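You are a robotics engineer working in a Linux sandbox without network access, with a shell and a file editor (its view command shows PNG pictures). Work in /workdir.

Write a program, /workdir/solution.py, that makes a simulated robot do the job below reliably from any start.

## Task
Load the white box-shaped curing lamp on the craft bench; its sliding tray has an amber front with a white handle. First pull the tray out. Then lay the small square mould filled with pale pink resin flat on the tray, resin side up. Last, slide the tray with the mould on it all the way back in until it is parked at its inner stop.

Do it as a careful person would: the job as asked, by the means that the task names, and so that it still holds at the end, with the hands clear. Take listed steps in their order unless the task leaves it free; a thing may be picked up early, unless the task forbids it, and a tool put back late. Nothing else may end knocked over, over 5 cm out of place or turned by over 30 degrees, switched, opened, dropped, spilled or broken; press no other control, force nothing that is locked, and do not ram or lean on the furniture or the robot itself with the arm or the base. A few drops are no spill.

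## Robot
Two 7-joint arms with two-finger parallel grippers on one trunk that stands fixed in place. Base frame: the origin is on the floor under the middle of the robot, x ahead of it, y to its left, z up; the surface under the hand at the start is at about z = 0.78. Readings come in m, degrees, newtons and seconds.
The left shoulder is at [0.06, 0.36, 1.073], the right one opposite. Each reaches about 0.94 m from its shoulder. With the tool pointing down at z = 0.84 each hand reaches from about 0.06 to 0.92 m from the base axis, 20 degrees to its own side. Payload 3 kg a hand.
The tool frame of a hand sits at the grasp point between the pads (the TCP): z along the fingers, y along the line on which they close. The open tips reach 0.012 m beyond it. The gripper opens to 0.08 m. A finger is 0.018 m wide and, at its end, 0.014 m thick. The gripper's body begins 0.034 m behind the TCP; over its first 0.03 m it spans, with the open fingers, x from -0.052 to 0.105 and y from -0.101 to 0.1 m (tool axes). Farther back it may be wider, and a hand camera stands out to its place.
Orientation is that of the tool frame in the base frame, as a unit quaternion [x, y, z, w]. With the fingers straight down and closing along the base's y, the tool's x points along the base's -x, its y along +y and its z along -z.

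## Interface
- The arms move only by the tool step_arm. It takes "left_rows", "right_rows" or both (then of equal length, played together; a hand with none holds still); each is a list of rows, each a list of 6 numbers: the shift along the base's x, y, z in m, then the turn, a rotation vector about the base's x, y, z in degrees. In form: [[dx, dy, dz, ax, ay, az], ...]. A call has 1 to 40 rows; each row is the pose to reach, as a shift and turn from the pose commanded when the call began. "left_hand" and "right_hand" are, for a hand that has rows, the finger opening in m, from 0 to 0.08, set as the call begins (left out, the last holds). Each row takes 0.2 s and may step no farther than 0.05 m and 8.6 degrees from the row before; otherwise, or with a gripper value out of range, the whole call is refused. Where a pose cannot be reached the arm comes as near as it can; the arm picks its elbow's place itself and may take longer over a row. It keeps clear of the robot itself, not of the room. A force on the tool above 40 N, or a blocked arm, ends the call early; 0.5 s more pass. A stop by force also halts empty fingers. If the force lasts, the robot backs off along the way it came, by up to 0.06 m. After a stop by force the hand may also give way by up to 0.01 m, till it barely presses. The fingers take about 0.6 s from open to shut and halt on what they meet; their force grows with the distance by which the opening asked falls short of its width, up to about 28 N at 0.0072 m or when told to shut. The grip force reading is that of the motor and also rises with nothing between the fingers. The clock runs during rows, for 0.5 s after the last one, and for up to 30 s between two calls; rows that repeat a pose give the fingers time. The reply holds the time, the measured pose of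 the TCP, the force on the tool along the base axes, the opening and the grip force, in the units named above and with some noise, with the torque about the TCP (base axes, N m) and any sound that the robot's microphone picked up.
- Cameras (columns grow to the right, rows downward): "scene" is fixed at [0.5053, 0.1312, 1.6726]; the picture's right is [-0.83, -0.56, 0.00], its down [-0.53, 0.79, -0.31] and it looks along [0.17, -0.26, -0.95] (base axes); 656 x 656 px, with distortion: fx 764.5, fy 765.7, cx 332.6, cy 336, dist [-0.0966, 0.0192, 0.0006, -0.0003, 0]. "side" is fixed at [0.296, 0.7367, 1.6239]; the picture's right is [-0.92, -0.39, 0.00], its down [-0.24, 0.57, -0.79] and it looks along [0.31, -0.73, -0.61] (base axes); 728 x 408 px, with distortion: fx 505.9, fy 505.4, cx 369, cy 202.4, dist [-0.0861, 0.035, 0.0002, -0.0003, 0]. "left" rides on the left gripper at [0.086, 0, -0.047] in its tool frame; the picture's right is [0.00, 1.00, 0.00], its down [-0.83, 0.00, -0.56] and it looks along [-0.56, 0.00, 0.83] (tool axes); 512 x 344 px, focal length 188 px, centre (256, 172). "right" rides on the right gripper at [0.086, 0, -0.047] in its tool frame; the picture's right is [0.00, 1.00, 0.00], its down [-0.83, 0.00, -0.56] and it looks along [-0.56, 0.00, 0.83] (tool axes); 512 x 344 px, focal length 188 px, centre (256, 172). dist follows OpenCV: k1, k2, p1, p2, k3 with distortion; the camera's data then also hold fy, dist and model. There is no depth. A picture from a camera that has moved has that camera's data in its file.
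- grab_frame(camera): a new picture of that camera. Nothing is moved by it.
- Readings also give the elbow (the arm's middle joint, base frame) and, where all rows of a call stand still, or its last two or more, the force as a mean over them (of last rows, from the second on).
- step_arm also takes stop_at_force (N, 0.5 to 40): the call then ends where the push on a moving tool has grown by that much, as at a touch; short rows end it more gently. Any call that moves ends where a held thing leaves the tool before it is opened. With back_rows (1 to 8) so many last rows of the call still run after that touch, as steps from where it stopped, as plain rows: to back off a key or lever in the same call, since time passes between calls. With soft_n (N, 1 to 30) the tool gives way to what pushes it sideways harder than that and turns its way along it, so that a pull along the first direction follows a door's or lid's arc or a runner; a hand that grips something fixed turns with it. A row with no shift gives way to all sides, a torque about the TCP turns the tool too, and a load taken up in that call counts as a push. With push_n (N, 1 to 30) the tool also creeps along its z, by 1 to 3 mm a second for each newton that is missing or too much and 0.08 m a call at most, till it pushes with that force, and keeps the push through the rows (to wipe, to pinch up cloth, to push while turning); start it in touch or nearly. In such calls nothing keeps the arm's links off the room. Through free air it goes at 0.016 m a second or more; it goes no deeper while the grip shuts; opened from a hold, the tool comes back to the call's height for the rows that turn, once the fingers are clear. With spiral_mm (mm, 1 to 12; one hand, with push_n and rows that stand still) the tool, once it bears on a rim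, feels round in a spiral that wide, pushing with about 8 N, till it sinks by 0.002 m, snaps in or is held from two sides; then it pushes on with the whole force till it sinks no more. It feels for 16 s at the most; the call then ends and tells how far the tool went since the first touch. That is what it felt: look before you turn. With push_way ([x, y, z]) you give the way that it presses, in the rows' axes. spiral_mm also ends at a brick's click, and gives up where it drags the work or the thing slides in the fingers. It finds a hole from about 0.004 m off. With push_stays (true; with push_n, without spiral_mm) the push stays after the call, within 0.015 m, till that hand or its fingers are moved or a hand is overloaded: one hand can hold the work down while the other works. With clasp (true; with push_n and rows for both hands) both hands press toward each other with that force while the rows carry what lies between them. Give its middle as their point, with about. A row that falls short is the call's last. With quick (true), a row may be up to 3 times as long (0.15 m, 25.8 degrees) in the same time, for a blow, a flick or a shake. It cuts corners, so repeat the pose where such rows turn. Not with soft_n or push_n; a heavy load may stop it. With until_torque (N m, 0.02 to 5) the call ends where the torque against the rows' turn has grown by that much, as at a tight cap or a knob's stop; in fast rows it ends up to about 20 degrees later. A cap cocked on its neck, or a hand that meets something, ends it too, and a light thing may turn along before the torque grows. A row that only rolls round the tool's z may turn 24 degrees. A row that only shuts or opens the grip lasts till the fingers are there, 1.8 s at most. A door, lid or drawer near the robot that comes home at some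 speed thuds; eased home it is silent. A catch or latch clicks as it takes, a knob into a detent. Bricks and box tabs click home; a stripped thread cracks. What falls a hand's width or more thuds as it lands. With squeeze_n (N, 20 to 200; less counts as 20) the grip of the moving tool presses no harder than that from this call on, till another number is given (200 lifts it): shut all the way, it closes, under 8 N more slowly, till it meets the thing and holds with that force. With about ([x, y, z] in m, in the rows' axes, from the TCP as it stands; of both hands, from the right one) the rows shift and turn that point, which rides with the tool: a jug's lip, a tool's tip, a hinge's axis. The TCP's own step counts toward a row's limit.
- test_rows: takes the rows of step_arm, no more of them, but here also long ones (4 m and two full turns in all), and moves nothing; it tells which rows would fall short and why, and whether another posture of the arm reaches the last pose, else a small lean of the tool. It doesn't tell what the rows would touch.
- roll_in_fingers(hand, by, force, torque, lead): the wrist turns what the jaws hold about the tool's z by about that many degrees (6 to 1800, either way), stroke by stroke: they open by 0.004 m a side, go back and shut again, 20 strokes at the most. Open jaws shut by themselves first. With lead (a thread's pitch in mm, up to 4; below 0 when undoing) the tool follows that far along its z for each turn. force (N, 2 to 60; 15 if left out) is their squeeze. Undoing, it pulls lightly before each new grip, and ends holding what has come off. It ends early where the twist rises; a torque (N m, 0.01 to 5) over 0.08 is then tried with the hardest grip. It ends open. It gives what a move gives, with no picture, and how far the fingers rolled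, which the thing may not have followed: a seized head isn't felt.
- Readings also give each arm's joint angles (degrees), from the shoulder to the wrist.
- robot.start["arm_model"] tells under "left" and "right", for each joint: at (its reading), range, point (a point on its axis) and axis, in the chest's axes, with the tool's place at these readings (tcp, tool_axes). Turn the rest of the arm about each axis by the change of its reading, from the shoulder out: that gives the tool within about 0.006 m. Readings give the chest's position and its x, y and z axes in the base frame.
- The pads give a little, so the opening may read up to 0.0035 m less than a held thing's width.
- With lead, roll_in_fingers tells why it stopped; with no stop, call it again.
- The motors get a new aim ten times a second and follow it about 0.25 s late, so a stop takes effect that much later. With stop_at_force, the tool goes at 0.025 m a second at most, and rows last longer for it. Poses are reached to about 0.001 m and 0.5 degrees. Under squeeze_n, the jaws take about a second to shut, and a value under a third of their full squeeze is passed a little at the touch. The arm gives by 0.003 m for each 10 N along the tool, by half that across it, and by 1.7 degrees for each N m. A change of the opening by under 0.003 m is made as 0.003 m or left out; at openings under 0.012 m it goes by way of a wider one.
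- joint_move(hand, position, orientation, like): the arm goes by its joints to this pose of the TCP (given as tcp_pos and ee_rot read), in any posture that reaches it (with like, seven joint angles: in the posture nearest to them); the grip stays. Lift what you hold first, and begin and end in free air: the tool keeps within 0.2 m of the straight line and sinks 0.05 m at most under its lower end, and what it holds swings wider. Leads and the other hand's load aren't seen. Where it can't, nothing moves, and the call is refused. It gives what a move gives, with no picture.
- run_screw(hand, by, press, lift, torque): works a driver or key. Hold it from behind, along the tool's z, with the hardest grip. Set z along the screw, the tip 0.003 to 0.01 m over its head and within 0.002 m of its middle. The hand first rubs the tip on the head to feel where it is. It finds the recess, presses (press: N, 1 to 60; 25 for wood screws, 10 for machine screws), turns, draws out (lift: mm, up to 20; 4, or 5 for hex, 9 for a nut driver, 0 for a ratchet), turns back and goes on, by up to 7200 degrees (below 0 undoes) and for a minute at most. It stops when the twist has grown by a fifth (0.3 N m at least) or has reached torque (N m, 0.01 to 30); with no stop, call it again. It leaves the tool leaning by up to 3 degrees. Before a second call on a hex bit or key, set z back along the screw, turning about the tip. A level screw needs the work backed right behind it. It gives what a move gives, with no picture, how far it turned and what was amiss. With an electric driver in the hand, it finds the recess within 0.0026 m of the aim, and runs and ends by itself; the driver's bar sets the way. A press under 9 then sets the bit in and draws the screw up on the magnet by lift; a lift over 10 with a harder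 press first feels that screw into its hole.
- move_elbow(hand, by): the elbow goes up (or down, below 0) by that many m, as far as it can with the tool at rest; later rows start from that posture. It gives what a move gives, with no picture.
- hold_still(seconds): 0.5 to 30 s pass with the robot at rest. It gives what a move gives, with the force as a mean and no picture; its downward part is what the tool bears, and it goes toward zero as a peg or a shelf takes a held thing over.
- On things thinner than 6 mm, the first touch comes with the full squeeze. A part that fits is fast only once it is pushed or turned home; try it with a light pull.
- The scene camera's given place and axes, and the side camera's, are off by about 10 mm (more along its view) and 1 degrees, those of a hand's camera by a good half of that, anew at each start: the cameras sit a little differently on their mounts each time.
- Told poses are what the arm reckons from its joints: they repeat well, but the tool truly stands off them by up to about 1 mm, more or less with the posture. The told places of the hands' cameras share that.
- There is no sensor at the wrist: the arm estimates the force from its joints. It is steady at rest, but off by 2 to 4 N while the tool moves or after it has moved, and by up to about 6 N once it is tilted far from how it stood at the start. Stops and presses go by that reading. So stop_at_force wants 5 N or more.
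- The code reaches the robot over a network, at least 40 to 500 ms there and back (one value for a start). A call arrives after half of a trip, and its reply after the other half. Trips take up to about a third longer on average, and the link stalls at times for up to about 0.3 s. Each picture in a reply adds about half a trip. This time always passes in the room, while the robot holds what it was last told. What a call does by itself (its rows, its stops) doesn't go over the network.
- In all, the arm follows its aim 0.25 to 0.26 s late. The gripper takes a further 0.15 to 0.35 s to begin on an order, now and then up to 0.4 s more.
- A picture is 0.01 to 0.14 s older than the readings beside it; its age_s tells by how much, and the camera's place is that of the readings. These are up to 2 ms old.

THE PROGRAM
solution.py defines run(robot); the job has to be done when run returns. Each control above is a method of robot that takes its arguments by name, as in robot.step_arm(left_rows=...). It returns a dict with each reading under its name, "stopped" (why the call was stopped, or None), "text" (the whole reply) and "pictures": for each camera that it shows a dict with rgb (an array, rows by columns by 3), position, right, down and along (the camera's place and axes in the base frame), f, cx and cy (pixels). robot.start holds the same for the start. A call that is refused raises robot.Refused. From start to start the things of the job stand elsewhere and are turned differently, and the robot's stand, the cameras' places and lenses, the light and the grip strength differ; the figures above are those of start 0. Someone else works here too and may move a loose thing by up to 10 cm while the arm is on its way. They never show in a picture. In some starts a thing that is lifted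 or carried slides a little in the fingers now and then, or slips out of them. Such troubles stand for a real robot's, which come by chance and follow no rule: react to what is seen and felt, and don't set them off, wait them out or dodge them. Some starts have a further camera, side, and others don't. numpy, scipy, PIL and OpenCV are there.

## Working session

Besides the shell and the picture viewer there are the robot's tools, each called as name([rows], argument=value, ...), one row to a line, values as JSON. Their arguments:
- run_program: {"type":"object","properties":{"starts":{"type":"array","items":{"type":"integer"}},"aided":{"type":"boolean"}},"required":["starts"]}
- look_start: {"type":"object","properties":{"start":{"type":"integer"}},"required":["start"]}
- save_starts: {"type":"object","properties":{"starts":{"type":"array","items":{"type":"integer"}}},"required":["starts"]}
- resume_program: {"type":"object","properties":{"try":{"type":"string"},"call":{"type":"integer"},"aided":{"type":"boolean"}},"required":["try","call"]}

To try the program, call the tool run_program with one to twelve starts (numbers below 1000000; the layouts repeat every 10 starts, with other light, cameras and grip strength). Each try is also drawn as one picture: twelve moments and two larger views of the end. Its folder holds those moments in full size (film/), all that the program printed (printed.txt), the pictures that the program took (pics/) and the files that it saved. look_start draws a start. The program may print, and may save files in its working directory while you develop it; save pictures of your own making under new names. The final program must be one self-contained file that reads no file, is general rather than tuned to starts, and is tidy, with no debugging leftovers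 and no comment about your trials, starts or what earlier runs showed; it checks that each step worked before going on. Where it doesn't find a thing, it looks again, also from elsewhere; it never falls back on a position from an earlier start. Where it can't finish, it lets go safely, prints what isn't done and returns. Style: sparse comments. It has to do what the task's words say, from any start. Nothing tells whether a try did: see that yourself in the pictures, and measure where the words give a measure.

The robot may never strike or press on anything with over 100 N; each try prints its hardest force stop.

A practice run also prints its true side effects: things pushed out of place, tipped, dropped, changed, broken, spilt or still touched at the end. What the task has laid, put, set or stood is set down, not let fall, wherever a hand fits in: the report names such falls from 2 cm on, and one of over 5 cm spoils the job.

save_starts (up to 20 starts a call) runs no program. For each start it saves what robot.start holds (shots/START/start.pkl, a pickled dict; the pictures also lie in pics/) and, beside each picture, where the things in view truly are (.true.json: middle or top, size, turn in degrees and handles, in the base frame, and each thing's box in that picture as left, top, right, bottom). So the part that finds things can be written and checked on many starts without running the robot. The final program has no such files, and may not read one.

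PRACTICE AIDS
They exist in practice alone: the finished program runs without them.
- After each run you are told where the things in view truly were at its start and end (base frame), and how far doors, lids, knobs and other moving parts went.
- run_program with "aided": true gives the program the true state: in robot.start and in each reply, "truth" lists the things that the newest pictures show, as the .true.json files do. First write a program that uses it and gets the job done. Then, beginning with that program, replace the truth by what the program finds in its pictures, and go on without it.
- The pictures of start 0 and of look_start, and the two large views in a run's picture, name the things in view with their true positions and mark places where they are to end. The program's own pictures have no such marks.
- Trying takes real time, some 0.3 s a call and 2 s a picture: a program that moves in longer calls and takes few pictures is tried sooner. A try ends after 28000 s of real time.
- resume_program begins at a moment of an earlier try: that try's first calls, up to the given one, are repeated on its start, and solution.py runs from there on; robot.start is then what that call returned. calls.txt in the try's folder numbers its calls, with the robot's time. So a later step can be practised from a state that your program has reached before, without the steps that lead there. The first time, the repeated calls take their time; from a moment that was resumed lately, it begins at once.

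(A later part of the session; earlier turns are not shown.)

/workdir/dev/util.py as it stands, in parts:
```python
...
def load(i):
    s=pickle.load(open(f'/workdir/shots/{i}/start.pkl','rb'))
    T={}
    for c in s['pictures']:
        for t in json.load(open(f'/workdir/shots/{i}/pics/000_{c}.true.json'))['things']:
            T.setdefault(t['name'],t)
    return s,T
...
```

run_program(starts=[50,51,52,53,54,55,56,57,58,59])

```text
start 50: the program ran to its end; ended at 114 s after 82 calls; force stops 0; side effects: none; picture: runs/040_start50/film.png
truly, at the start (base frame, m): curing tray middle [0.944, -0.05, 0.797], slid to 0.0 (shut 0.0, open 0.115); filled resin mould middle [0.625, -0.04, 0.785], turned -98.0 degrees; rubber stamp middle [0.695, -0.36, 0.812], turned -112.0 degrees; brooch middle [0.692, -0.27, 0.785], turned -90.0 degrees; label roll middle [0.688, 0.32, 0.805], turned -90.0 degrees; heart bead board middle [0.702, 0.175, 0.783], turned -76.0 degrees; label roll middle [0.738, 0.268, 0.805], turned -90.0 degrees; spent label roll middle [0.698, 0.388, 0.805], turned -90.0 degrees; bangle middle [0.74, -0.2, 0.786], turned -90.0 degrees; ink pad middle [0.78, -0.38, 0.787], turned -81.0 degrees; fish bead board middle [0.722, 0.075, 0.783], turned -109.0 degrees; order card middle [0.74, -0.5, 0.78], turned -90.0 degrees; ultrasonic cleaner start button middle [0.864, -0.328, 0.828], slid to -0.0 (shut 0.0, open 0.002); heat press heat dial middle [0.832, 0.176, 0.838], turned to 0.0 degrees (shut 0.0, open 180.0); heat press switch middle [0.824, 0.315, 0.83], turned to -0.0 degrees (shut 0.0, open 20.0); pin back middle [0.71, 0.475, 0.786], turned -90.0 degrees
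truly, at the end (base frame, m): curing tray middle [0.944, -0.051, 0.797], slid to 0.0 (shut 0.0, open 0.115); filled resin mould middle [0.979, -0.051, 0.794], turned -90.0 degrees; fish bead board middle [0.722, 0.075, 0.783], turned -109.0 degrees; uv lamp start button middle [0.945, -0.096, 0.865], slid to -0.0 (shut 0.0, open 0.002); bangle middle [0.74, -0.2, 0.786], turned -90.0 degrees; heat press heat dial middle [0.832, 0.176, 0.838], turned to 0.0 degrees (shut 0.0, open 180.0); brooch middle [0.692, -0.27, 0.785], turned -90.0 degrees; uv lamp middle [0.986, -0.051, 0.822], turned -90.0 degrees; heart bead board middle [0.702, 0.175, 0.783], turned -76.0 degrees; ultrasonic cleaner start button middle [0.864, -0.328, 0.828], slid to -0.0 (shut 0.0, open 0.002); ultrasonic cleaner lid middle [0.944, -0.3, 0.869], turned to -0.0 degrees (shut 0.0, open 100.0); rubber stamp middle [0.695, -0.36, 0.812], turned -112.0 degrees; label roll middle [0.738, 0.268, 0.805], turned -90.0 degrees; ultrasonic cleaner middle [0.94, -0.3, 0.823], turned -90.0 degrees; spent label roll middle [0.698, 0.388, 0.805], turned -90.0 degrees; label roll middle [0.688, 0.32, 0.805], turned -90.0 degrees
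truly, parts that move: curing tray slides from 0 (shut) to 115 (open) mm: 0 at the start, 0 to 112.6 on the way, 0 at the end; ultrasonic cleaner start button slides from 0 (shut) to 2 (open) mm: -0 at the start, -0 to -0 on the way, -0 at the end; heat press heat dial turns from 0 (shut) to 180 (open) degrees: 0 at the start, 0 to 0 on the way, 0 at the end; heat press switch turns from 0 (shut) to 20 (open) degrees: -0 at the start, -0 to -0 on the way, -0 at the end; calculator clear key slides from 0 (shut) to 2 (open) mm: -0 at the start, -0 to -0 on the way, -0 at the end; ultrasonic cleaner lid turns from 0 (shut) to 100 (open) degrees: -0 at the start, -0 to -0 on the way, -0 at the end; calculator one key slides from 0 (shut) to 2 (open) mm: -0 at the start, -0 to -0 on the way, -0 at the end; calculator four key slides from 0 (shut) to 2 (open) mm: -0 at the start, -0 to -0 on the way, -0 at the end
Done.

start 51: the program ran to its end; ended at 129 s after 106 calls; force stops 0; side effects: none; picture: runs/040_start51/film.png
truly, at the start (base frame, m): curing tray middle [0.894, -0.1, 0.797], slid to 0.0 (shut 0.0, open 0.115); filled resin mould middle [0.574, -0.22, 0.785], turned -136.0 degrees; heart bead board middle [0.652, 0.125, 0.783], turned -76.0 degrees; label roll middle [0.688, 0.218, 0.805], turned -90.0 degrees; fish bead board middle [0.672, 0.025, 0.783], turned -109.0 degrees; heat press heat dial middle [0.782, 0.126, 0.838], turned to 0.0 degrees (shut 0.0, open 180.0); label roll middle [0.638, 0.27, 0.805], turned -90.0 degrees; heat press switch middle [0.774, 0.265, 0.83], turned to -0.0 degrees (shut 0.0, open 20.0); spent label roll middle [0.648, 0.338, 0.805], turned -90.0 degrees; rubber stamp middle [0.645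, -0.41, 0.812], turned -112.0 degrees; brooch middle [0.642, -0.32, 0.785], turned -90.0 degrees; heat press middle [0.883, 0.19, 0.821], turned -90.0 degrees; bangle middle [0.69, -0.25, 0.786], turned -90.0 degrees; pin back middle [0.66, 0.425, 0.786], turned -90.0 degrees; ink pad middle [0.73, -0.43, 0.787], turned -81.0 degrees; uv lamp start button middle [0.895, -0.145, 0.865], slid to -0.0 (shut 0.0, open 0.002)
truly, at the end (base frame, m): curing tray middle [0.895, -0.102, 0.797], slid to -0.0 (shut 0.0, open 0.115); filled resin mould middle [0.93, -0.103, 0.794], turned -92.0 degrees; fish bead board middle [0.672, 0.025, 0.783], turned -109.0 degrees; uv lamp start button middle [0.895, -0.147, 0.865], slid to -0.0 (shut 0.0, open 0.002); bangle middle [0.69, -0.25, 0.786], turned -90.0 degrees; heat press heat dial middle [0.782, 0.126, 0.838], turned to 0.0 degrees (shut 0.0, open 180.0); heart bead board middle [0.652, 0.125, 0.783], turned -76.0 degrees; brooch middle [0.642, -0.32, 0.785], turned -90.0 degrees; uv lamp middle [0.936, -0.104, 0.822], turned -92.0 degrees; ultrasonic cleaner start button middle [0.814, -0.378, 0.828], slid to -0.0 (shut 0.0, open 0.002); ultrasonic cleaner lid middle [0.894, -0.35, 0.869], turned to -0.0 degrees (shut 0.0, open 100.0); spent label roll middle [0.648, 0.338, 0.805], turned -90.0 degrees; label roll middle [0.688, 0.218, 0.805], turned -90.0 degrees; press lever middle [0.783, 0.53, 0.996], turned to -0.0 degrees (shut 0.0, open 32.0); pin back middle [0.66, 0.425, 0.786], turned -90.0 degrees; rubber stamp middle [0.645, -0.41, 0.812], turned -112.0 degrees
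truly, parts that move: curing tray slides from 0 (shut) to 115 (open) mm: 0 at the start, 0 to 115 on the way, -0 at the end; heat press heat dial turns from 0 (shut) to 180 (open) degrees: 0 at the start, 0 to 0 on the way, 0 at the end; heat press switch turns from 0 (shut) to 20 (open) degrees: -0 at the start, -0 to -0 on the way, -0 at the end; uv lamp start button slides from 0 (shut) to 2 (open) mm: -0 at the start, -0 to -0 on the way, -0 at the end; press lever turns from 0 (shut) to 32 (open) degrees: -0 at the start, -0 to -0 on the way, -0 at the end; ultrasonic cleaner start button slides from 0 (shut) to 2 (open) mm: -0 at the start, -0 to -0 on the way, -0 at the end; ultrasonic cleaner lid turns from 0 (shut) to 100 (open) degrees: -0 at the start, -0 to -0 on the way, -0 at the end
Done.

start 52: the program ran to its end; ended at 185 s after 129 calls; force stops 0; side effects: none; picture: runs/040_start52/film.png
truly, at the start (base frame, m): curing tray middle [0.894, 0.0, 0.797], slid to 0.0 (shut 0.0, open 0.115); filled resin mould middle [0.58, -0.082, 0.785], turned -47.0 degrees; label roll middle [0.688, 0.318, 0.805], turned -90.0 degrees; heat press heat dial middle [0.782, 0.226, 0.838], turned to 0.0 degrees (shut 0.0, open 180.0); heart bead board middle [0.652, 0.225, 0.783], turned -76.0 degrees; label roll middle [0.638, 0.37, 0.805], turned -90.0 degrees; rubber stamp middle [0.645, -0.31, 0.812], turned -112.0 degrees; heat press switch middle [0.774, 0.365, 0.83], turned to -0.0 degrees (shut 0.0, open 20.0); fish bead board middle [0.672, 0.125, 0.783], turned -109.0 degrees; spent label roll middle [0.648, 0.438, 0.805], turned -90.0 degrees; ink pad middle [0.73, -0.33, 0.787], turned -81.0 degrees; brooch middle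 [0.642, -0.22, 0.785], turned -90.0 degrees; order card middle [0.69, -0.45, 0.78], turned -90.0 degrees; ultrasonic cleaner start button middle [0.814, -0.278, 0.828], slid to -0.0 (shut 0.0, open 0.002); heat press middle [0.883, 0.29, 0.821], turned -90.0 degrees; bangle middle [0.69, -0.15, 0.786], turned -90.0 degrees
truly, at the end (base frame, m): curing tray middle [0.893, 0.001, 0.797], slid to 0.0 (shut 0.0, open 0.115); filled resin mould middle [0.927, 0.001, 0.794], turned -1.0 degrees; fish bead board middle [0.672, 0.125, 0.783], turned -109.0 degrees; uv lamp start button middle [0.894, -0.044, 0.865], slid to -0.0 (shut 0.0, open 0.002); bangle middle [0.69, -0.15, 0.786], turned -90.0 degrees; heat press heat dial middle [0.782, 0.226, 0.838], turned to 0.0 degrees (shut 0.0, open 180.0); brooch middle [0.642, -0.22, 0.785], turned -90.0 degrees; heart bead board middle [0.652, 0.225, 0.783], turned -76.0 degrees; uv lamp middle [0.934, 0.0, 0.822], turned -90.0 degrees; label roll middle [0.638, 0.37, 0.805], turned -90.0 degrees; spent label roll middle [0.648, 0.438, 0.805], turned -90.0 degrees; ultrasonic cleaner start button middle [0.814, -0.278, 0.828], slid to -0.0 (shut 0.0, open 0.002); ultrasonic cleaner lid middle [0.894, -0.25, 0.869], turned to -0.0 degrees (shut 0.0, open 100.0); rubber stamp middle [0.645, -0.31, 0.812], turned -112.0 degrees; label roll middle [0.688, 0.318, 0.805], turned -90.0 degrees; ultrasonic cleaner middle [0.89, -0.25, 0.823], turned -90.0 degrees
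truly, parts that move: curing tray slides from 0 (shut) to 115 (open) mm: 0 at the start, 0 to 113 on the way, 0 at the end; heat press heat dial turns from 0 (shut) to 180 (open) degrees: 0 at the start, 0 to 0 on the way, 0 at the end; heat press switch turns from 0 (shut) to 20 (open) degrees: -0 at the start, -0 to -0 on the way, -0 at the end; ultrasonic cleaner start button slides from 0 (shut) to 2 (open) mm: -0 at the start, -0 to -0 on the way, -0 at the end; calculator clear key slides from 0 (shut) to 2 (open) mm: -0 at the start, -0 to -0 on the way, -0 at the end; calculator one key slides from 0 (shut) to 2 (open) mm: -0 at the start, -0 to -0 on the way, -0 at the end; calculator four key slides from 0 (shut) to 2 (open) mm: -0 at the start, -0 to -0 on the way, -0 at the end; ultrasonic cleaner lid turns from 0 (shut) to 100 (open) degrees: -0 at the start, -0 to -0 on the way, -0 at the end
Setback: the mould is not where it was
Setback: stopped in row 6 (right hand): the held thing left the tool; the commanded pose is now the measured one
Done.

start 53: the program ran to its end; ended at 151 s after 138 calls; force stops 0; side effects: none; picture: runs/040_start53/film.png
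truly, at the start (base frame, m): curing tray middle [0.894, -0.05, 0.797], slid to 0.0 (shut 0.0, open 0.115); filled resin mould middle [0.46, -0.019, 0.785], turned 148.0 degrees; curing tray bed top [0.915, -0.05, 0.789], turned -90.0 degrees; heat press heat dial middle [0.782, 0.176, 0.838], turned to 0.0 degrees (shut 0.0, open 180.0); label roll middle [0.688, 0.268, 0.805], turned -90.0 degrees; rubber stamp middle [0.645, -0.36, 0.812], turned -112.0 degrees; heart bead board middle [0.652, 0.175, 0.783], turned -76.0 degrees; brooch middle [0.642, -0.27, 0.785], turned -90.0 degrees; label roll middle [0.638, 0.32, 0.805], turned -90.0 degrees; heat press switch middle [0.774, 0.315, 0.83], turned to -0.0 degrees (shut 0.0, open 20.0); fish bead board middle [0.672, 0.075, 0.783], turned -109.0 degrees; bangle middle [0.69, -0.2, 0.786], turned -90.0 degrees; ultrasonic cleaner start button middle [0.814, -0.328, 0.828], slid to -0.0 (shut 0.0, open 0.002); ink pad middle [0.73, -0.38, 0.787], turned -81.0 degrees; spent label roll middle [0.648, 0.388, 0.805], turned -90.0 degrees; ultrasonic cleaner lid middle [0.894, -0.3, 0.869], turned to -0.0 degrees (shut 0.0, open 100.0)
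truly, at the end (base frame, m): curing tray middle [0.893, -0.05, 0.797], slid to 0.0 (shut 0.0, open 0.115); filled resin mould middle [0.926, -0.05, 0.794], turned 179.0 degrees; curing tray bed top [0.914, -0.05, 0.789], turned -91.0 degrees; fish bead board middle [0.672, 0.075, 0.783], turned -109.0 degrees; uv lamp start button middle [0.894, -0.095, 0.865], slid to -0.0 (shut 0.0, open 0.002); bangle middle [0.69, -0.2, 0.786], turned -90.0 degrees; heat press heat dial middle [0.782, 0.176, 0.838], turned to 0.0 degrees (shut 0.0, open 180.0); heart bead board middle [0.652, 0.175, 0.783], turned -76.0 degrees; uv lamp middle [0.934, -0.05, 0.822], turned -91.0 degrees; brooch middle [0.642, -0.27, 0.785], turned -90.0 degrees; spent label roll middle [0.648, 0.388, 0.805], turned -90.0 degrees; ultrasonic cleaner start button middle [0.814, -0.328, 0.828], slid to -0.0 (shut 0.0, open 0.002); label roll middle [0.638, 0.32, 0.805], turned -90.0 degrees; ultrasonic cleaner lid middle [0.894, -0.3, 0.869], turned to -0.0 degrees (shut 0.0, open 100.0); label roll middle [0.688, 0.268, 0.805], turned -90.0 degrees; rubber stamp middle [0.645, -0.36, 0.812], turned -112.0 degrees
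truly, parts that move: curing tray slides from 0 (shut) to 115 (open) mm: 0 at the start, 0 to 114.7 on the way, 0 at the end; heat press heat dial turns from 0 (shut) to 180 (open) degrees: 0 at the start, 0 to 0 on the way, 0 at the end; heat press switch turns from 0 (shut) to 20 (open) degrees: -0 at the start, -0 to -0 on the way, -0 at the end; ultrasonic cleaner start button slides from 0 (shut) to 2 (open) mm: -0 at the start, -0 to -0 on the way, -0 at the end; ultrasonic cleaner lid turns from 0 (shut) to 100 (open) degrees: -0 at the start, -0 to -0 on the way, -0 at the end; uv lamp start button slides from 0 (shut) to 2 (open) mm: -0 at the start, -0 to -0 on the way, -0 at the end; press lever turns from 0 (shut) to 32 (open) degrees: -0 at the start, -0 to -0 on the way, -0 at the end
Setback: stopped in row 5 (right hand): the held thing left the tool; the commanded pose is now the measured one
Setback: the mould is not where it was
Done.

start 54: the program ran to its end; ended at 165 s after 111 calls; force stops 0; side effects: none; picture: runs/040_start54/film.png
truly, at the start (base frame, m): curing tray middle [0.894, -0.05, 0.797], slid to 0.0 (shut 0.0, open 0.115); filled resin mould middle [0.463, -0.143, 0.785], turned -78.0 degrees; label roll middle [0.688, 0.268, 0.805], turned -90.0 degrees; label roll middle [0.638, 0.32, 0.805], turned -90.0 degrees; heat press heat dial middle [0.782, 0.176, 0.838], turned to 0.0 degrees (shut 0.0, open 180.0); heart bead board middle [0.652, 0.175, 0.783], turned -76.0 degrees; heat press switch middle [0.774, 0.315, 0.83], turned to -0.0 degrees (shut 0.0, open 20.0); spent label roll middle [0.648, 0.388, 0.805], turned -90.0 degrees; fish bead board middle [0.672, 0.075, 0.783], turned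 -109.0 degrees; rubber stamp middle [0.645, -0.36, 0.812], turned -112.0 degrees; brooch middle [0.642, -0.27, 0.785], turned -90.0 degrees; bangle middle [0.69, -0.2, 0.786], turned -90.0 degrees; heat press middle [0.883, 0.24, 0.821], turned -90.0 degrees; pin back middle [0.66, 0.475, 0.786], turned -90.0 degrees; ink pad middle [0.73, -0.38, 0.787], turned -81.0 degrees; press lever middle [0.783, 0.58, 0.996], turned to -0.0 degrees (shut 0.0, open 32.0)
truly, at the end (base frame, m): curing tray middle [0.894, -0.051, 0.797], slid to 0.0 (shut 0.0, open 0.115); filled resin mould middle [0.926, -0.052, 0.794], turned -90.0 degrees; fish bead board middle [0.672, 0.075, 0.783], turned -109.0 degrees; bangle middle [0.69, -0.2, 0.786], turned -90.0 degrees; uv lamp start button middle [0.895, -0.096, 0.865], slid to -0.0 (shut 0.0, open 0.002); heat press heat dial middle [0.782, 0.176, 0.838], turned to 0.0 degrees (shut 0.0, open 180.0); brooch middle [0.642, -0.27, 0.785], turned -90.0 degrees; uv lamp middle [0.935, -0.051, 0.822], turned -90.0 degrees; heart bead board middle [0.652, 0.175, 0.783], turned -76.0 degrees; spent label roll middle [0.648, 0.388, 0.805], turned -90.0 degrees; ultrasonic cleaner start button middle [0.814, -0.328, 0.828], slid to -0.0 (shut 0.0, open 0.002); ultrasonic cleaner lid middle [0.894, -0.3, 0.869], turned to -0.0 degrees (shut 0.0, open 100.0); label roll middle [0.638, 0.32, 0.805], turned -90.0 degrees; rubber stamp middle [0.645, -0.36, 0.812], turned -112.0 degrees; label roll middle [0.688, 0.268, 0.805], turned -90.0 degrees; ultrasonic cleaner middle [0.89, -0.3, 0.823], turned -90.0 degrees
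truly, parts that move: curing tray slides from 0 (shut) to 115 (open) mm: 0 at the start, 0 to 112.5 on the way, 0 at the end; heat press heat dial turns from 0 (shut) to 180 (open) degrees: 0 at the start, 0 to 0 on the way, 0 at the end; heat press switch turns from 0 (shut) to 20 (open) degrees: -0 at the start, -0 to -0 on the way, -0 at the end; press lever turns from 0 (shut) to 32 (open) degrees: -0 at the start, -0 to -0 on the way, -0 at the end; ultrasonic cleaner start button slides from 0 (shut) to 2 (open) mm: -0 at the start, -0 to -0 on the way, -0 at the end; ultrasonic cleaner lid turns from 0 (shut) to 100 (open) degrees: -0 at the start, -0 to -0 on the way, -0 at the end; uv lamp start button slides from 0 (shut) to 2 (open) mm: -0 at the start, -0 to -0 on the way, -0 at the end
Setback: stopped in row 11 (right hand): the held thing left the tool; the commanded pose is now the measured one
Done.

start 55: the program ran to its end; ended at 134 s after 96 calls; force stops 0; side effects: none; picture: runs/040_start55/film.png
truly, at the start (base frame, m): curing tray middle [0.894, -0.05, 0.797], slid to 0.0 (shut 0.0, open 0.115); filled resin mould middle [0.605, -0.101, 0.785], turned 58.0 degrees; heart bead board middle [0.652, 0.175, 0.783], turned -76.0 degrees; fish bead board middle [0.672, 0.075, 0.783], turned -109.0 degrees; label roll middle [0.688, 0.268, 0.805], turned -90.0 degrees; brooch middle [0.642, -0.27, 0.785], turned -90.0 degrees; label roll middle [0.638, 0.32, 0.805], turned -90.0 degrees; rubber stamp middle [0.645, -0.36, 0.812], turned -112.0 degrees; heat press heat dial middle [0.782, 0.176, 0.838], turned to 0.0 degrees (shut 0.0, open 180.0); bangle middle [0.69, -0.2, 0.786], turned -90.0 degrees; spent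 label roll middle [0.648, 0.388, 0.805], turned -90.0 degrees; heat press switch middle [0.774, 0.315, 0.83], turned to -0.0 degrees (shut 0.0, open 20.0); ink pad middle [0.73, -0.38, 0.787], turned -81.0 degrees; ultrasonic cleaner start button middle [0.814, -0.328, 0.828], slid to -0.0 (shut 0.0, open 0.002); ultrasonic cleaner lid middle [0.894, -0.3, 0.869], turned to -0.0 degrees (shut 0.0, open 100.0); order card middle [0.69, -0.5, 0.78], turned -90.0 degrees
truly, at the end (base frame, m): curing tray middle [0.892, -0.05, 0.797], slid to 0.0 (shut 0.0, open 0.115); filled resin mould middle [0.926, -0.051, 0.794], turned 90.0 degrees; fish bead board middle [0.672, 0.075, 0.783], turned -109.0 degrees; uv lamp start button middle [0.893, -0.095, 0.865], slid to -0.0 (shut 0.0, open 0.002); bangle middle [0.69, -0.2, 0.786], turned -90.0 degrees; heat press heat dial middle [0.782, 0.176, 0.838], turned to 0.0 degrees (shut 0.0, open 180.0); brooch middle [0.642, -0.27, 0.785], turned -90.0 degrees; uv lamp middle [0.933, -0.05, 0.822], turned -90.0 degrees; heart bead board middle [0.652, 0.175, 0.783], turned -76.0 degrees; spent label roll middle [0.648, 0.388, 0.805], turned -90.0 degrees; ultrasonic cleaner start button middle [0.814, -0.328, 0.828], slid to -0.0 (shut 0.0, open 0.002); ultrasonic cleaner lid middle [0.894, -0.3, 0.869], turned to -0.0 degrees (shut 0.0, open 100.0); label roll middle [0.638, 0.32, 0.805], turned -90.0 degrees; rubber stamp middle [0.645, -0.36, 0.812], turned -112.0 degrees; label roll middle [0.688, 0.268, 0.805], turned -90.0 degrees; pin back middle [0.66, 0.475, 0.786], turned -90.0 degrees
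truly, parts that move: curing tray slides from 0 (shut) to 115 (open) mm: 0 at the start, 0 to 113.7 on the way, 0 at the end; heat press heat dial turns from 0 (shut) to 180 (open) degrees: 0 at the start, 0 to 0 on the way, 0 at the end; heat press switch turns from 0 (shut) to 20 (open) degrees: -0 at the start, -0 to -0 on the way, -0 at the end; ultrasonic cleaner start button slides from 0 (shut) to 2 (open) mm: -0 at the start, -0 to -0 on the way, -0 at the end; ultrasonic cleaner lid turns from 0 (shut) to 100 (open) degrees: -0 at the start, -0 to -0 on the way, -0 at the end; uv lamp start button slides from 0 (shut) to 2 (open) mm: -0 at the start, -0 to -0 on the way, -0 at the end
Setback: the mould has shifted on the tray
Done.

start 56: the program ran to its end; ended at 139 s after 96 calls; force stops 0; side effects: none; picture: runs/040_start56/film.png
truly, at the start (base frame, m): curing tray middle [0.894, -0.1, 0.797], slid to 0.0 (shut 0.0, open 0.115); filled resin mould middle [0.565, -0.213, 0.785], turned 93.0 degrees; label roll middle [0.638, 0.27, 0.805], turned -90.0 degrees; label roll middle [0.688, 0.218, 0.805], turned -90.0 degrees; heart bead board middle [0.652, 0.125, 0.783], turned -76.0 degrees; spent label roll middle [0.648, 0.338, 0.805], turned -90.0 degrees; heat press heat dial middle [0.782, 0.126, 0.838], turned to 0.0 degrees (shut 0.0, open 180.0); heat press switch middle [0.774, 0.265, 0.83], turned to -0.0 degrees (shut 0.0, open 20.0); fish bead board middle [0.672, 0.025, 0.783], turned -109.0 degrees; brooch middle [0.642, -0.32, 0.785], turned -90.0 degrees; rubber stamp middle [0.645, -0.41, 0.812], turned -112.0 degrees; bangle middle [0.69, -0.25, 0.786], turned -90.0 degrees; pin back middle [0.66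, 0.425, 0.786], turned -90.0 degrees; heat press middle [0.883, 0.19, 0.821], turned -90.0 degrees; ink pad middle [0.73, -0.43, 0.787], turned -81.0 degrees; press lever middle [0.783, 0.53, 0.996], turned to -0.0 degrees (shut 0.0, open 32.0)
truly, at the end (base frame, m): curing tray middle [0.892, -0.1, 0.797], slid to 0.0 (shut 0.0, open 0.115); filled resin mould middle [0.924, -0.101, 0.794], turned 88.0 degrees; fish bead board middle [0.672, 0.025, 0.783], turned -109.0 degrees; uv lamp start button middle [0.893, -0.145, 0.865], slid to -0.0 (shut 0.0, open 0.002); bangle middle [0.69, -0.25, 0.786], turned -90.0 degrees; heat press heat dial middle [0.782, 0.126, 0.838], turned to 0.0 degrees (shut 0.0, open 180.0); heart bead board middle [0.652, 0.125, 0.783], turned -76.0 degrees; brooch middle [0.642, -0.32, 0.785], turned -90.0 degrees; uv lamp middle [0.933, -0.1, 0.822], turned -90.0 degrees; ultrasonic cleaner start button middle [0.814, -0.378, 0.828], slid to -0.0 (shut 0.0, open 0.002); spent label roll middle [0.648, 0.338, 0.805], turned -90.0 degrees; ultrasonic cleaner lid middle [0.894, -0.35, 0.869], turned to -0.0 degrees (shut 0.0, open 100.0); press lever middle [0.783, 0.53, 0.996], turned to -0.0 degrees (shut 0.0, open 32.0); label roll middle [0.688, 0.218, 0.805], turned -90.0 degrees; rubber stamp middle [0.645, -0.41, 0.812], turned -112.0 degrees; pin back middle [0.66, 0.425, 0.786], turned -90.0 degrees
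truly, parts that move: curing tray slides from 0 (shut) to 115 (open) mm: 0 at the start, 0 to 111.4 on the way, 0 at the end; heat press heat dial turns from 0 (shut) to 180 (open) degrees: 0 at the start, 0 to 0 on the way, 0 at the end; heat press switch turns from 0 (shut) to 20 (open) degrees: -0 at the start, -0 to -0 on the way, -0 at the end; press lever turns from 0 (shut) to 32 (open) degrees: -0 at the start, -0 to -0 on the way, -0 at the end; ultrasonic cleaner start button slides from 0 (shut) to 2 (open) mm: -0 at the start, -0 to -0 on the way, -0 at the end; ultrasonic cleaner lid turns from 0 (shut) to 100 (open) degrees: -0 at the start, -0 to -0 on the way, -0 at the end; uv lamp start button slides from 0 (shut) to 2 (open) mm: -0 at the start, -0 to -0 on the way, -0 at the end
Setback: the mould is not where it was
Done.

start 57: the program ran to its end; ended at 155 s after 97 calls; force stops 0; side effects: none; picture: runs/040_start57/film.png
truly, at the start (base frame, m): curing tray middle [0.894, -0.1, 0.797], slid to 0.0 (shut 0.0, open 0.115); filled resin mould middle [0.465, -0.121, 0.785], turned -124.0 degrees; rubber stamp middle [0.645, -0.41, 0.812], turned -112.0 degrees; brooch middle [0.642, -0.32, 0.785], turned -90.0 degrees; ink pad middle [0.73, -0.43, 0.787], turned -81.0 degrees; bangle middle [0.69, -0.25, 0.786], turned -90.0 degrees; order card middle [0.69, -0.55, 0.78], turned -90.0 degrees; ultrasonic cleaner start button middle [0.814, -0.378, 0.828], slid to -0.0 (shut 0.0, open 0.002); heart bead board middle [0.652, 0.125, 0.783], turned -76.0 degrees; fish bead board middle [0.672, 0.025, 0.783], turned -109.0 degrees; label roll middle [0.638, 0.27, 0.805], turned -90.0 degrees; label roll middle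 [0.688, 0.218, 0.805], turned -90.0 degrees; calculator clear key middle [0.639, -0.667, 0.798], slid to -0.0 (shut 0.0, open 0.002); calculator one key middle [0.666, -0.667, 0.798], slid to -0.0 (shut 0.0, open 0.002); ultrasonic cleaner lid middle [0.894, -0.35, 0.869], turned to -0.0 degrees (shut 0.0, open 100.0); heat press heat dial middle [0.782, 0.126, 0.838], turned to 0.0 degrees (shut 0.0, open 180.0)
truly, at the end (base frame, m): curing tray middle [0.897, -0.103, 0.797], slid to -0.0 (shut 0.0, open 0.115); filled resin mould middle [0.93, -0.105, 0.794], turned -92.0 degrees; fish bead board middle [0.672, 0.025, 0.783], turned -109.0 degrees; uv lamp start button middle [0.897, -0.148, 0.865], slid to -0.0 (shut 0.0, open 0.002); bangle middle [0.69, -0.25, 0.786], turned -90.0 degrees; heat press heat dial middle [0.782, 0.126, 0.838], turned to 0.0 degrees (shut 0.0, open 180.0); heart bead board middle [0.652, 0.125, 0.783], turned -76.0 degrees; brooch middle [0.642, -0.32, 0.785], turned -90.0 degrees; uv lamp middle [0.938, -0.104, 0.822], turned -91.0 degrees; ultrasonic cleaner start button middle [0.814, -0.378, 0.828], slid to -0.0 (shut 0.0, open 0.002); ultrasonic cleaner lid middle [0.894, -0.35, 0.869], turned to -0.0 degrees (shut 0.0, open 100.0); spent label roll middle [0.648, 0.338, 0.805], turned -90.0 degrees; press lever middle [0.783, 0.53, 0.996], turned to -0.0 degrees (shut 0.0, open 32.0); label roll middle [0.688, 0.218, 0.805], turned -90.0 degrees; pin back middle [0.66, 0.425, 0.786], turned -90.0 degrees; rubber stamp middle [0.645, -0.41, 0.812], turned -112.0 degrees
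truly, parts that move: curing tray slides from 0 (shut) to 115 (open) mm: 0 at the start, 0 to 115 on the way, -0 at the end; ultrasonic cleaner start button slides from 0 (shut) to 2 (open) mm: -0 at the start, -0 to -0 on the way, -0 at the end; calculator clear key slides from 0 (shut) to 2 (open) mm: -0 at the start, -0 to -0 on the way, -0 at the end; calculator one key slides from 0 (shut) to 2 (open) mm: -0 at the start, -0 to -0 on the way, -0 at the end; ultrasonic cleaner lid turns from 0 (shut) to 100 (open) degrees: -0 at the start, -0 to -0 on the way, -0 at the end; heat press heat dial turns from 0 (shut) to 180 (open) degrees: 0 at the start, 0 to 0 on the way, 0 at the end; press lever turns from 0 (shut) to 32 (open) degrees: -0 at the start, -0 to -0 on the way, -0 at the end; calculator four key slides from 0 (shut) to 2 (open) mm: -0 at the start, -0 to -0 on the way, -0 at the end
Done.

start 58: the program ran to its end; ended at 114 s after 99 calls; force stops 0; side effects: none; picture: runs/040_start58/film.png
truly, at the start (base frame, m): curing tray middle [0.944, -0.05, 0.797], slid to 0.0 (shut 0.0, open 0.115); filled resin mould middle [0.554, -0.043, 0.785], turned -21.0 degrees; rubber stamp middle [0.695, -0.36, 0.812], turned -112.0 degrees; heart bead board middle [0.702, 0.175, 0.783], turned -76.0 degrees; label roll middle [0.688, 0.32, 0.805], turned -90.0 degrees; fish bead board middle [0.722, 0.075, 0.783], turned -109.0 degrees; brooch middle [0.692, -0.27, 0.785], turned -90.0 degrees; label roll middle [0.738, 0.268, 0.805], turned -90.0 degrees; ink pad middle [0.78, -0.38, 0.787], turned -81.0 degrees; spent label roll middle [0.698, 0.388, 0.805], turned -90.0 degrees; order card middle [0.74, -0.5, 0.78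], turned -90.0 degrees; bangle middle [0.74, -0.2, 0.786], turned -90.0 degrees; heat press heat dial middle [0.832, 0.176, 0.838], turned to 0.0 degrees (shut 0.0, open 180.0); ultrasonic cleaner start button middle [0.864, -0.328, 0.828], slid to -0.0 (shut 0.0, open 0.002); calculator clear key middle [0.689, -0.617, 0.798], slid to -0.0 (shut 0.0, open 0.002); heat press switch middle [0.824, 0.315, 0.83], turned to -0.0 degrees (shut 0.0, open 20.0)
truly, at the end (base frame, m): curing tray middle [0.944, -0.051, 0.797], slid to 0.0 (shut 0.0, open 0.115); filled resin mould middle [0.978, -0.051, 0.794], turned -1.0 degrees; fish bead board middle [0.722, 0.075, 0.783], turned -109.0 degrees; uv lamp start button middle [0.944, -0.096, 0.865], slid to -0.0 (shut 0.0, open 0.002); bangle middle [0.74, -0.2, 0.786], turned -90.0 degrees; heat press heat dial middle [0.832, 0.176, 0.838], turned to 0.0 degrees (shut 0.0, open 180.0); heart bead board middle [0.702, 0.175, 0.783], turned -76.0 degrees; brooch middle [0.692, -0.27, 0.785], turned -90.0 degrees; uv lamp middle [0.985, -0.051, 0.822], turned -91.0 degrees; ultrasonic cleaner start button middle [0.864, -0.328, 0.828], slid to -0.0 (shut 0.0, open 0.002); ultrasonic cleaner lid middle [0.944, -0.3, 0.869], turned to -0.0 degrees (shut 0.0, open 100.0); label roll middle [0.738, 0.268, 0.805], turned -90.0 degrees; rubber stamp middle [0.695, -0.36, 0.812], turned -112.0 degrees; ultrasonic cleaner middle [0.94, -0.3, 0.823], turned -90.0 degrees; spent label roll middle [0.698, 0.388, 0.805], turned -90.0 degrees; label roll middle [0.688, 0.32, 0.805], turned -90.0 degrees
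truly, parts that move: curing tray slides from 0 (shut) to 115 (open) mm: 0 at the start, 0 to 112.1 on the way, 0 at the end; heat press heat dial turns from 0 (shut) to 180 (open) degrees: 0 at the start, 0 to 0 on the way, 0 at the end; ultrasonic cleaner start button slides from 0 (shut) to 2 (open) mm: -0 at the start, -0 to -0 on the way, -0 at the end; calculator clear key slides from 0 (shut) to 2 (open) mm: -0 at the start, -0 to -0 on the way, -0 at the end; heat press switch turns from 0 (shut) to 20 (open) degrees: -0 at the start, -0 to -0 on the way, -0 at the end; calculator one key slides from 0 (shut) to 2 (open) mm: -0 at the start, -0 to -0 on the way, -0 at the end; calculator four key slides from 0 (shut) to 2 (open) mm: -0 at the start, -0 to -0 on the way, -0 at the end; calculator zero key slides from 0 (shut) to 2 (open) mm: -0 at the start, -0 to -0 on the way, -0 at the end
Setback: the mould is not where it was
Done.

start 59: the program ran to its end; ended at 126 s after 80 calls; force stops 0; side effects: none; picture: runs/040_start59/film.png
truly, at the start (base frame, m): curing tray middle [0.894, 0.0, 0.797], slid to 0.0 (shut 0.0, open 0.115); filled resin mould middle [0.545, -0.102, 0.785], turned 113.0 degrees; label roll middle [0.688, 0.318, 0.805], turned -90.0 degrees; label roll middle [0.638, 0.37, 0.805], turned -90.0 degrees; heart bead board middle [0.652, 0.225, 0.783], turned -76.0 degrees; rubber stamp middle [0.645, -0.31, 0.812], turned -112.0 degrees; heat press heat dial middle [0.782, 0.226, 0.838], turned to 0.0 degrees (shut 0.0, open 180.0); brooch middle [0.642, -0.22, 0.785], turned -90.0 degrees; spent label roll middle [0.648, 0.438, 0.805], turned -90.0 degrees; heat press switch middle [0.774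, 0.365, 0.83], turned to -0.0 degrees (shut 0.0, open 20.0); fish bead board middle [0.672, 0.125, 0.783], turned -109.0 degrees; bangle middle [0.69, -0.15, 0.786], turned -90.0 degrees; ink pad middle [0.73, -0.33, 0.787], turned -81.0 degrees; pin back middle [0.66, 0.525, 0.786], turned -90.0 degrees; heat press middle [0.883, 0.29, 0.821], turned -90.0 degrees; order card middle [0.69, -0.45, 0.78], turned -90.0 degrees
truly, at the end (base frame, m): curing tray middle [0.893, 0.0, 0.797], slid to 0.0 (shut 0.0, open 0.115); filled resin mould middle [0.927, -0.001, 0.794], turned 89.0 degrees; fish bead board middle [0.672, 0.125, 0.783], turned -109.0 degrees; uv lamp start button middle [0.893, -0.045, 0.865], slid to -0.0 (shut 0.0, open 0.002); bangle middle [0.69, -0.15, 0.786], turned -90.0 degrees; heat press heat dial middle [0.782, 0.226, 0.838], turned to 0.0 degrees (shut 0.0, open 180.0); heart bead board middle [0.652, 0.225, 0.783], turned -76.0 degrees; uv lamp middle [0.934, 0.0, 0.822], turned -91.0 degrees; brooch middle [0.642, -0.22, 0.785], turned -90.0 degrees; label roll middle [0.638, 0.37, 0.805], turned -90.0 degrees; spent label roll middle [0.648, 0.438, 0.805], turned -90.0 degrees; ultrasonic cleaner start button middle [0.814, -0.278, 0.828], slid to -0.0 (shut 0.0, open 0.002); ultrasonic cleaner lid middle [0.894, -0.25, 0.869], turned to -0.0 degrees (shut 0.0, open 100.0); label roll middle [0.688, 0.318, 0.805], turned -90.0 degrees; rubber stamp middle [0.645, -0.31, 0.812], turned -112.0 degrees; ultrasonic cleaner middle [0.89, -0.25, 0.823], turned -90.0 degrees
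truly, parts that move: curing tray slides from 0 (shut) to 115 (open) mm: 0 at the start, 0 to 113.3 on the way, 0 at the end; heat press heat dial turns from 0 (shut) to 180 (open) degrees: 0 at the start, 0 to 0 on the way, 0 at the end; heat press switch turns from 0 (shut) to 20 (open) degrees: -0 at the start, -0 to -0 on the way, -0 at the end; ultrasonic cleaner start button slides from 0 (shut) to 2 (open) mm: -0 at the start, -0 to -0 on the way, -0 at the end; calculator clear key slides from 0 (shut) to 2 (open) mm: -0 at the start, -0 to -0 on the way, -0 at the end; press lever turns from 0 (shut) to 32 (open) degrees: -0 at the start, -0 to -0 on the way, -0 at the end; calculator one key slides from 0 (shut) to 2 (open) mm: -0 at the start, -0 to -0 on the way, -0 at the end; ultrasonic cleaner lid turns from 0 (shut) to 100 (open) degrees: -0 at the start, -0 to -0 on the way, -0 at the end
Done.
```

View /workdir/runs/040_start54/film.png

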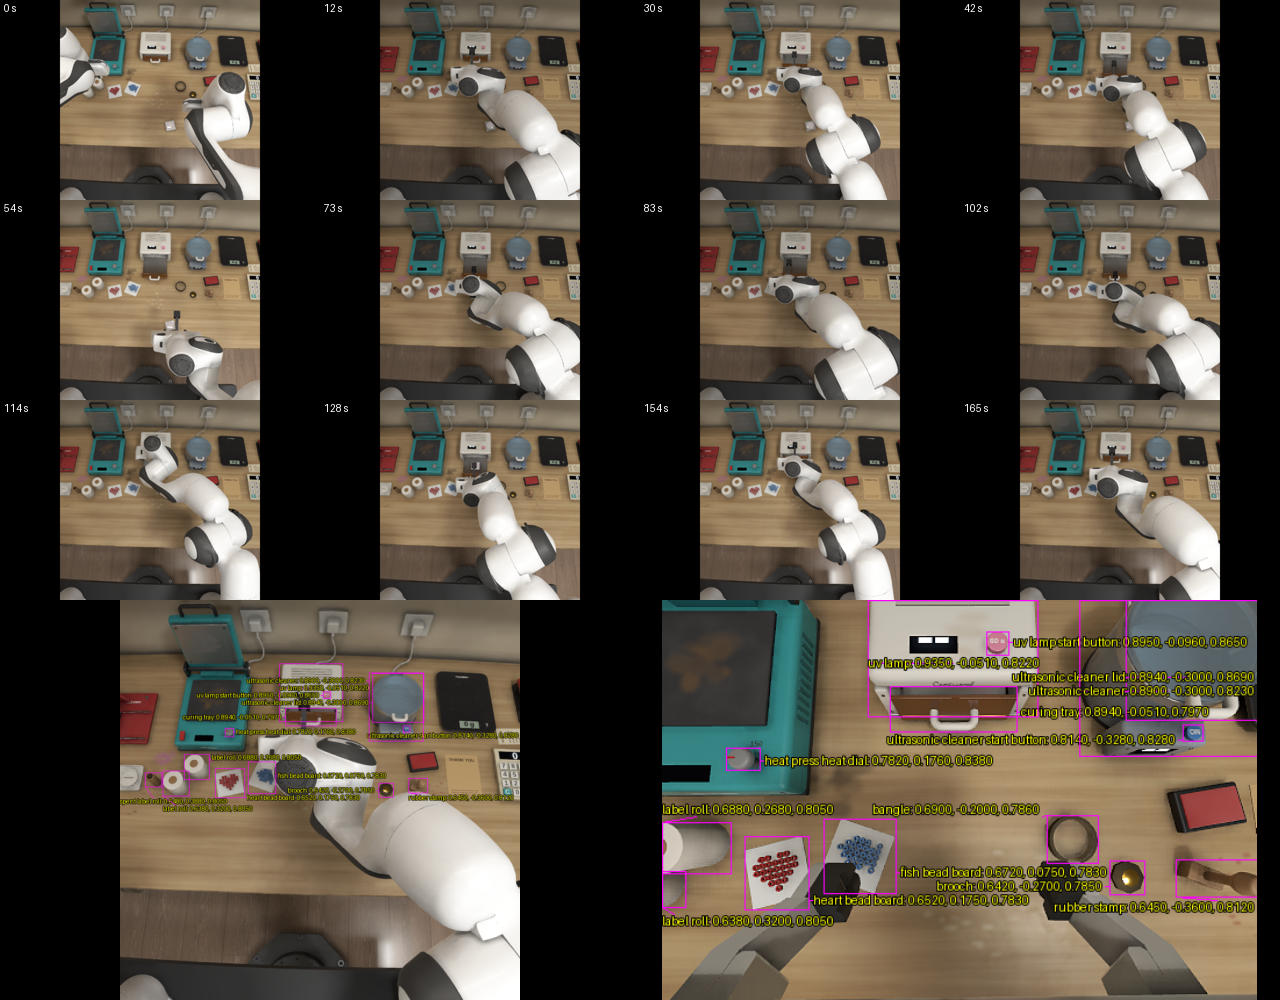

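```bash
cd /workdir && cp dev/part2.py dev/part2_v7.py && cp dev/part1.py dev/part1_v7.py && ls runs/040_start54 && ls runs/040_start54/pics | head -70 | tr '\n' ' '; sed -n 1,200p runs/040_start54/calls.txt | cut -c1-140 | sed -n 45,90p
```

```text
calls.txt
film
film.png
pics
printed.txt
solution.py
000_left.json 000_left.png 000_right.json 000_right.png 000_scene.json 000_scene.png 000_side.json 000_side.png 007_right.json 007_right.png 009_right.json 009_right.png 016_right.json 016_right.png 018_right.json 018_right.png 021_right.json 021_right.png 023_right.json 023_right.png 026_right.json 026_right.png 028_right.json 028_right.png 034_right.json 034_right.png 037_right.json 037_right.png 041_right.json 041_right.png 049_right.json 049_right.png 052_right.json 052_right.png 066_right.json 066_right.png 068_right.json 068_right.png 071_right.json 071_right.png 073_right.json 073_right.png 078_right.json 078_right.png 085_right.json 085_right.png 088_right.json 088_right.png 095_right.json 095_right.png 104_right.json 104_right.png 107_right.json 107_right.png 114_right.json 114_right.png 116_right.json 116_right.png 119_right.json 119_right.png 121_right.json 121_right.png 124_right.json 124_right.png 126_right.json 126_right.png 132_right.json 132_right.png 45 66.0 s step_arm
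46 67.4 s step_arm
47 70.7 s step_arm
48 72.6 s step_arm
49 75.0 s step_arm
50 76.6 s step_arm
51 77.7 s step_arm
52 79.3 s step_arm
53 79.7 s grab_frame
54 81.6 s step_arm
55 81.9 s grab_frame
56 83.2 s step_arm
57 83.6 s grab_frame
58 85.3 s step_arm
59 85.6 s grab_frame
60 87.1 s step_arm
61 87.4 s test_rows
62 89.1 s step_arm
63 89.4 s grab_frame
64 90.1 s test_rows
65 90.4 s test_rows
66 90.8 s test_rows
67 91.1 s test_rows
68 91.5 s test_rows
69 92.9 s step_arm
70 93.3 s grab_frame
71 94.8 s step_arm
72 95.2 s grab_frame
73 97.0 s step_arm
74 99.3 s step_arm
75 101.6 s step_arm
76 103.0 s step_arm
77 104.2 s step_arm
78 104.6 s grab_frame
79 108.0 s step_arm
80 110.3 s step_arm
81 112.5 s step_arm
82 114.2 s step_arm
83 115.2 s step_arm
84 117.6 s step_arm
85 118.0 s grab_frame
86 120.6 s step_arm
87 121.0 s grab_frame
88 123.2 s step_arm
89 124.3 s step_arm
90 125.4 s step_arm
```

```bash
cd /workdir && cat > dev/lastview.py <<'E'
import sys,glob,json,cv2,numpy as np
tiles=[]
for d in sys.argv[1:]:
    fs=sorted(glob.glob(d+'/pics/*_right.json'))
    xs=[json.load(open(f))['position'][0] for f in fs]
    k=len(fs)-2
    while xs[k]>xs[-2]-0.07: k-=1
    im=cv2.imread(fs[k][:-4]+'png')[0:260,106:406].copy()
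    cv2.putText(im,d.split('start')[-1],(5,20),0,0.7,(0,255,255),2); tiles.append(im)
while len(tiles)%4: tiles.append(np.zeros_like(tiles[0]))
cv2.imwrite('/tmp/a.png',np.vstack([np.hstack(tiles[i:i+4]) for i in range(0,len(tiles),4)]))
E
python3 dev/lastview.py runs/040_*
```

```text
(no output)
```

View /tmp/a.png

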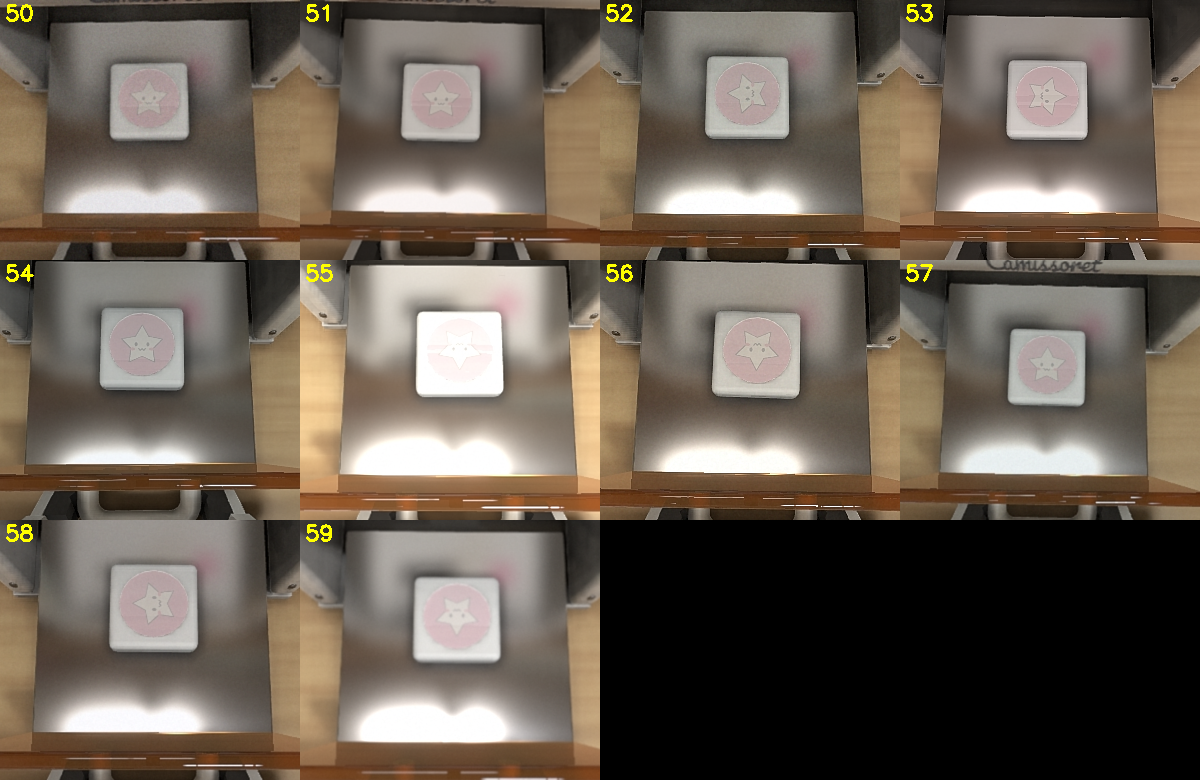

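```bash
cd /workdir && python3 - <<'E'
import glob,cv2,numpy as np
fs=sorted(glob.glob('runs/040_start55/pics/*_right.png'))
print([f[-13:-10] for f in fs])
fs=fs[-20:]
t=[]
for f in fs:
    im=cv2.resize(cv2.imread(f),None,fx=0.75,fy=0.75,interpolation=cv2.INTER_AREA); cv2.putText(im,f[-13:-10],(5,20),0,0.7,(0,0,255),2); t.append(im)
cv2.imwrite('/tmp/a.png',np.vstack([np.hstack(t[i:i+4]) for i in range(0,len(t),4)]))
E
cat runs/040_start55/pics/000_right.json
```

```text
['000', '007', '009', '014', '017', '019', '022', '024', '027', '033', '035', '040', '047', '049', '057', '066', '069', '071', '073', '076', '083', '089', '092', '098', '101', '103', '106', '108', '114']
{"position": [0.4819, -0.2307, 1.0944], "right": [-0.0015, 1.0, 0.0012], "down": [0.8261, 0.0005, 0.5635], "along": [0.5635, 0.0018, -0.8261], "f": 188.2, "cx": 256.0, "cy": 172.0, "age_s": 0.03}
```

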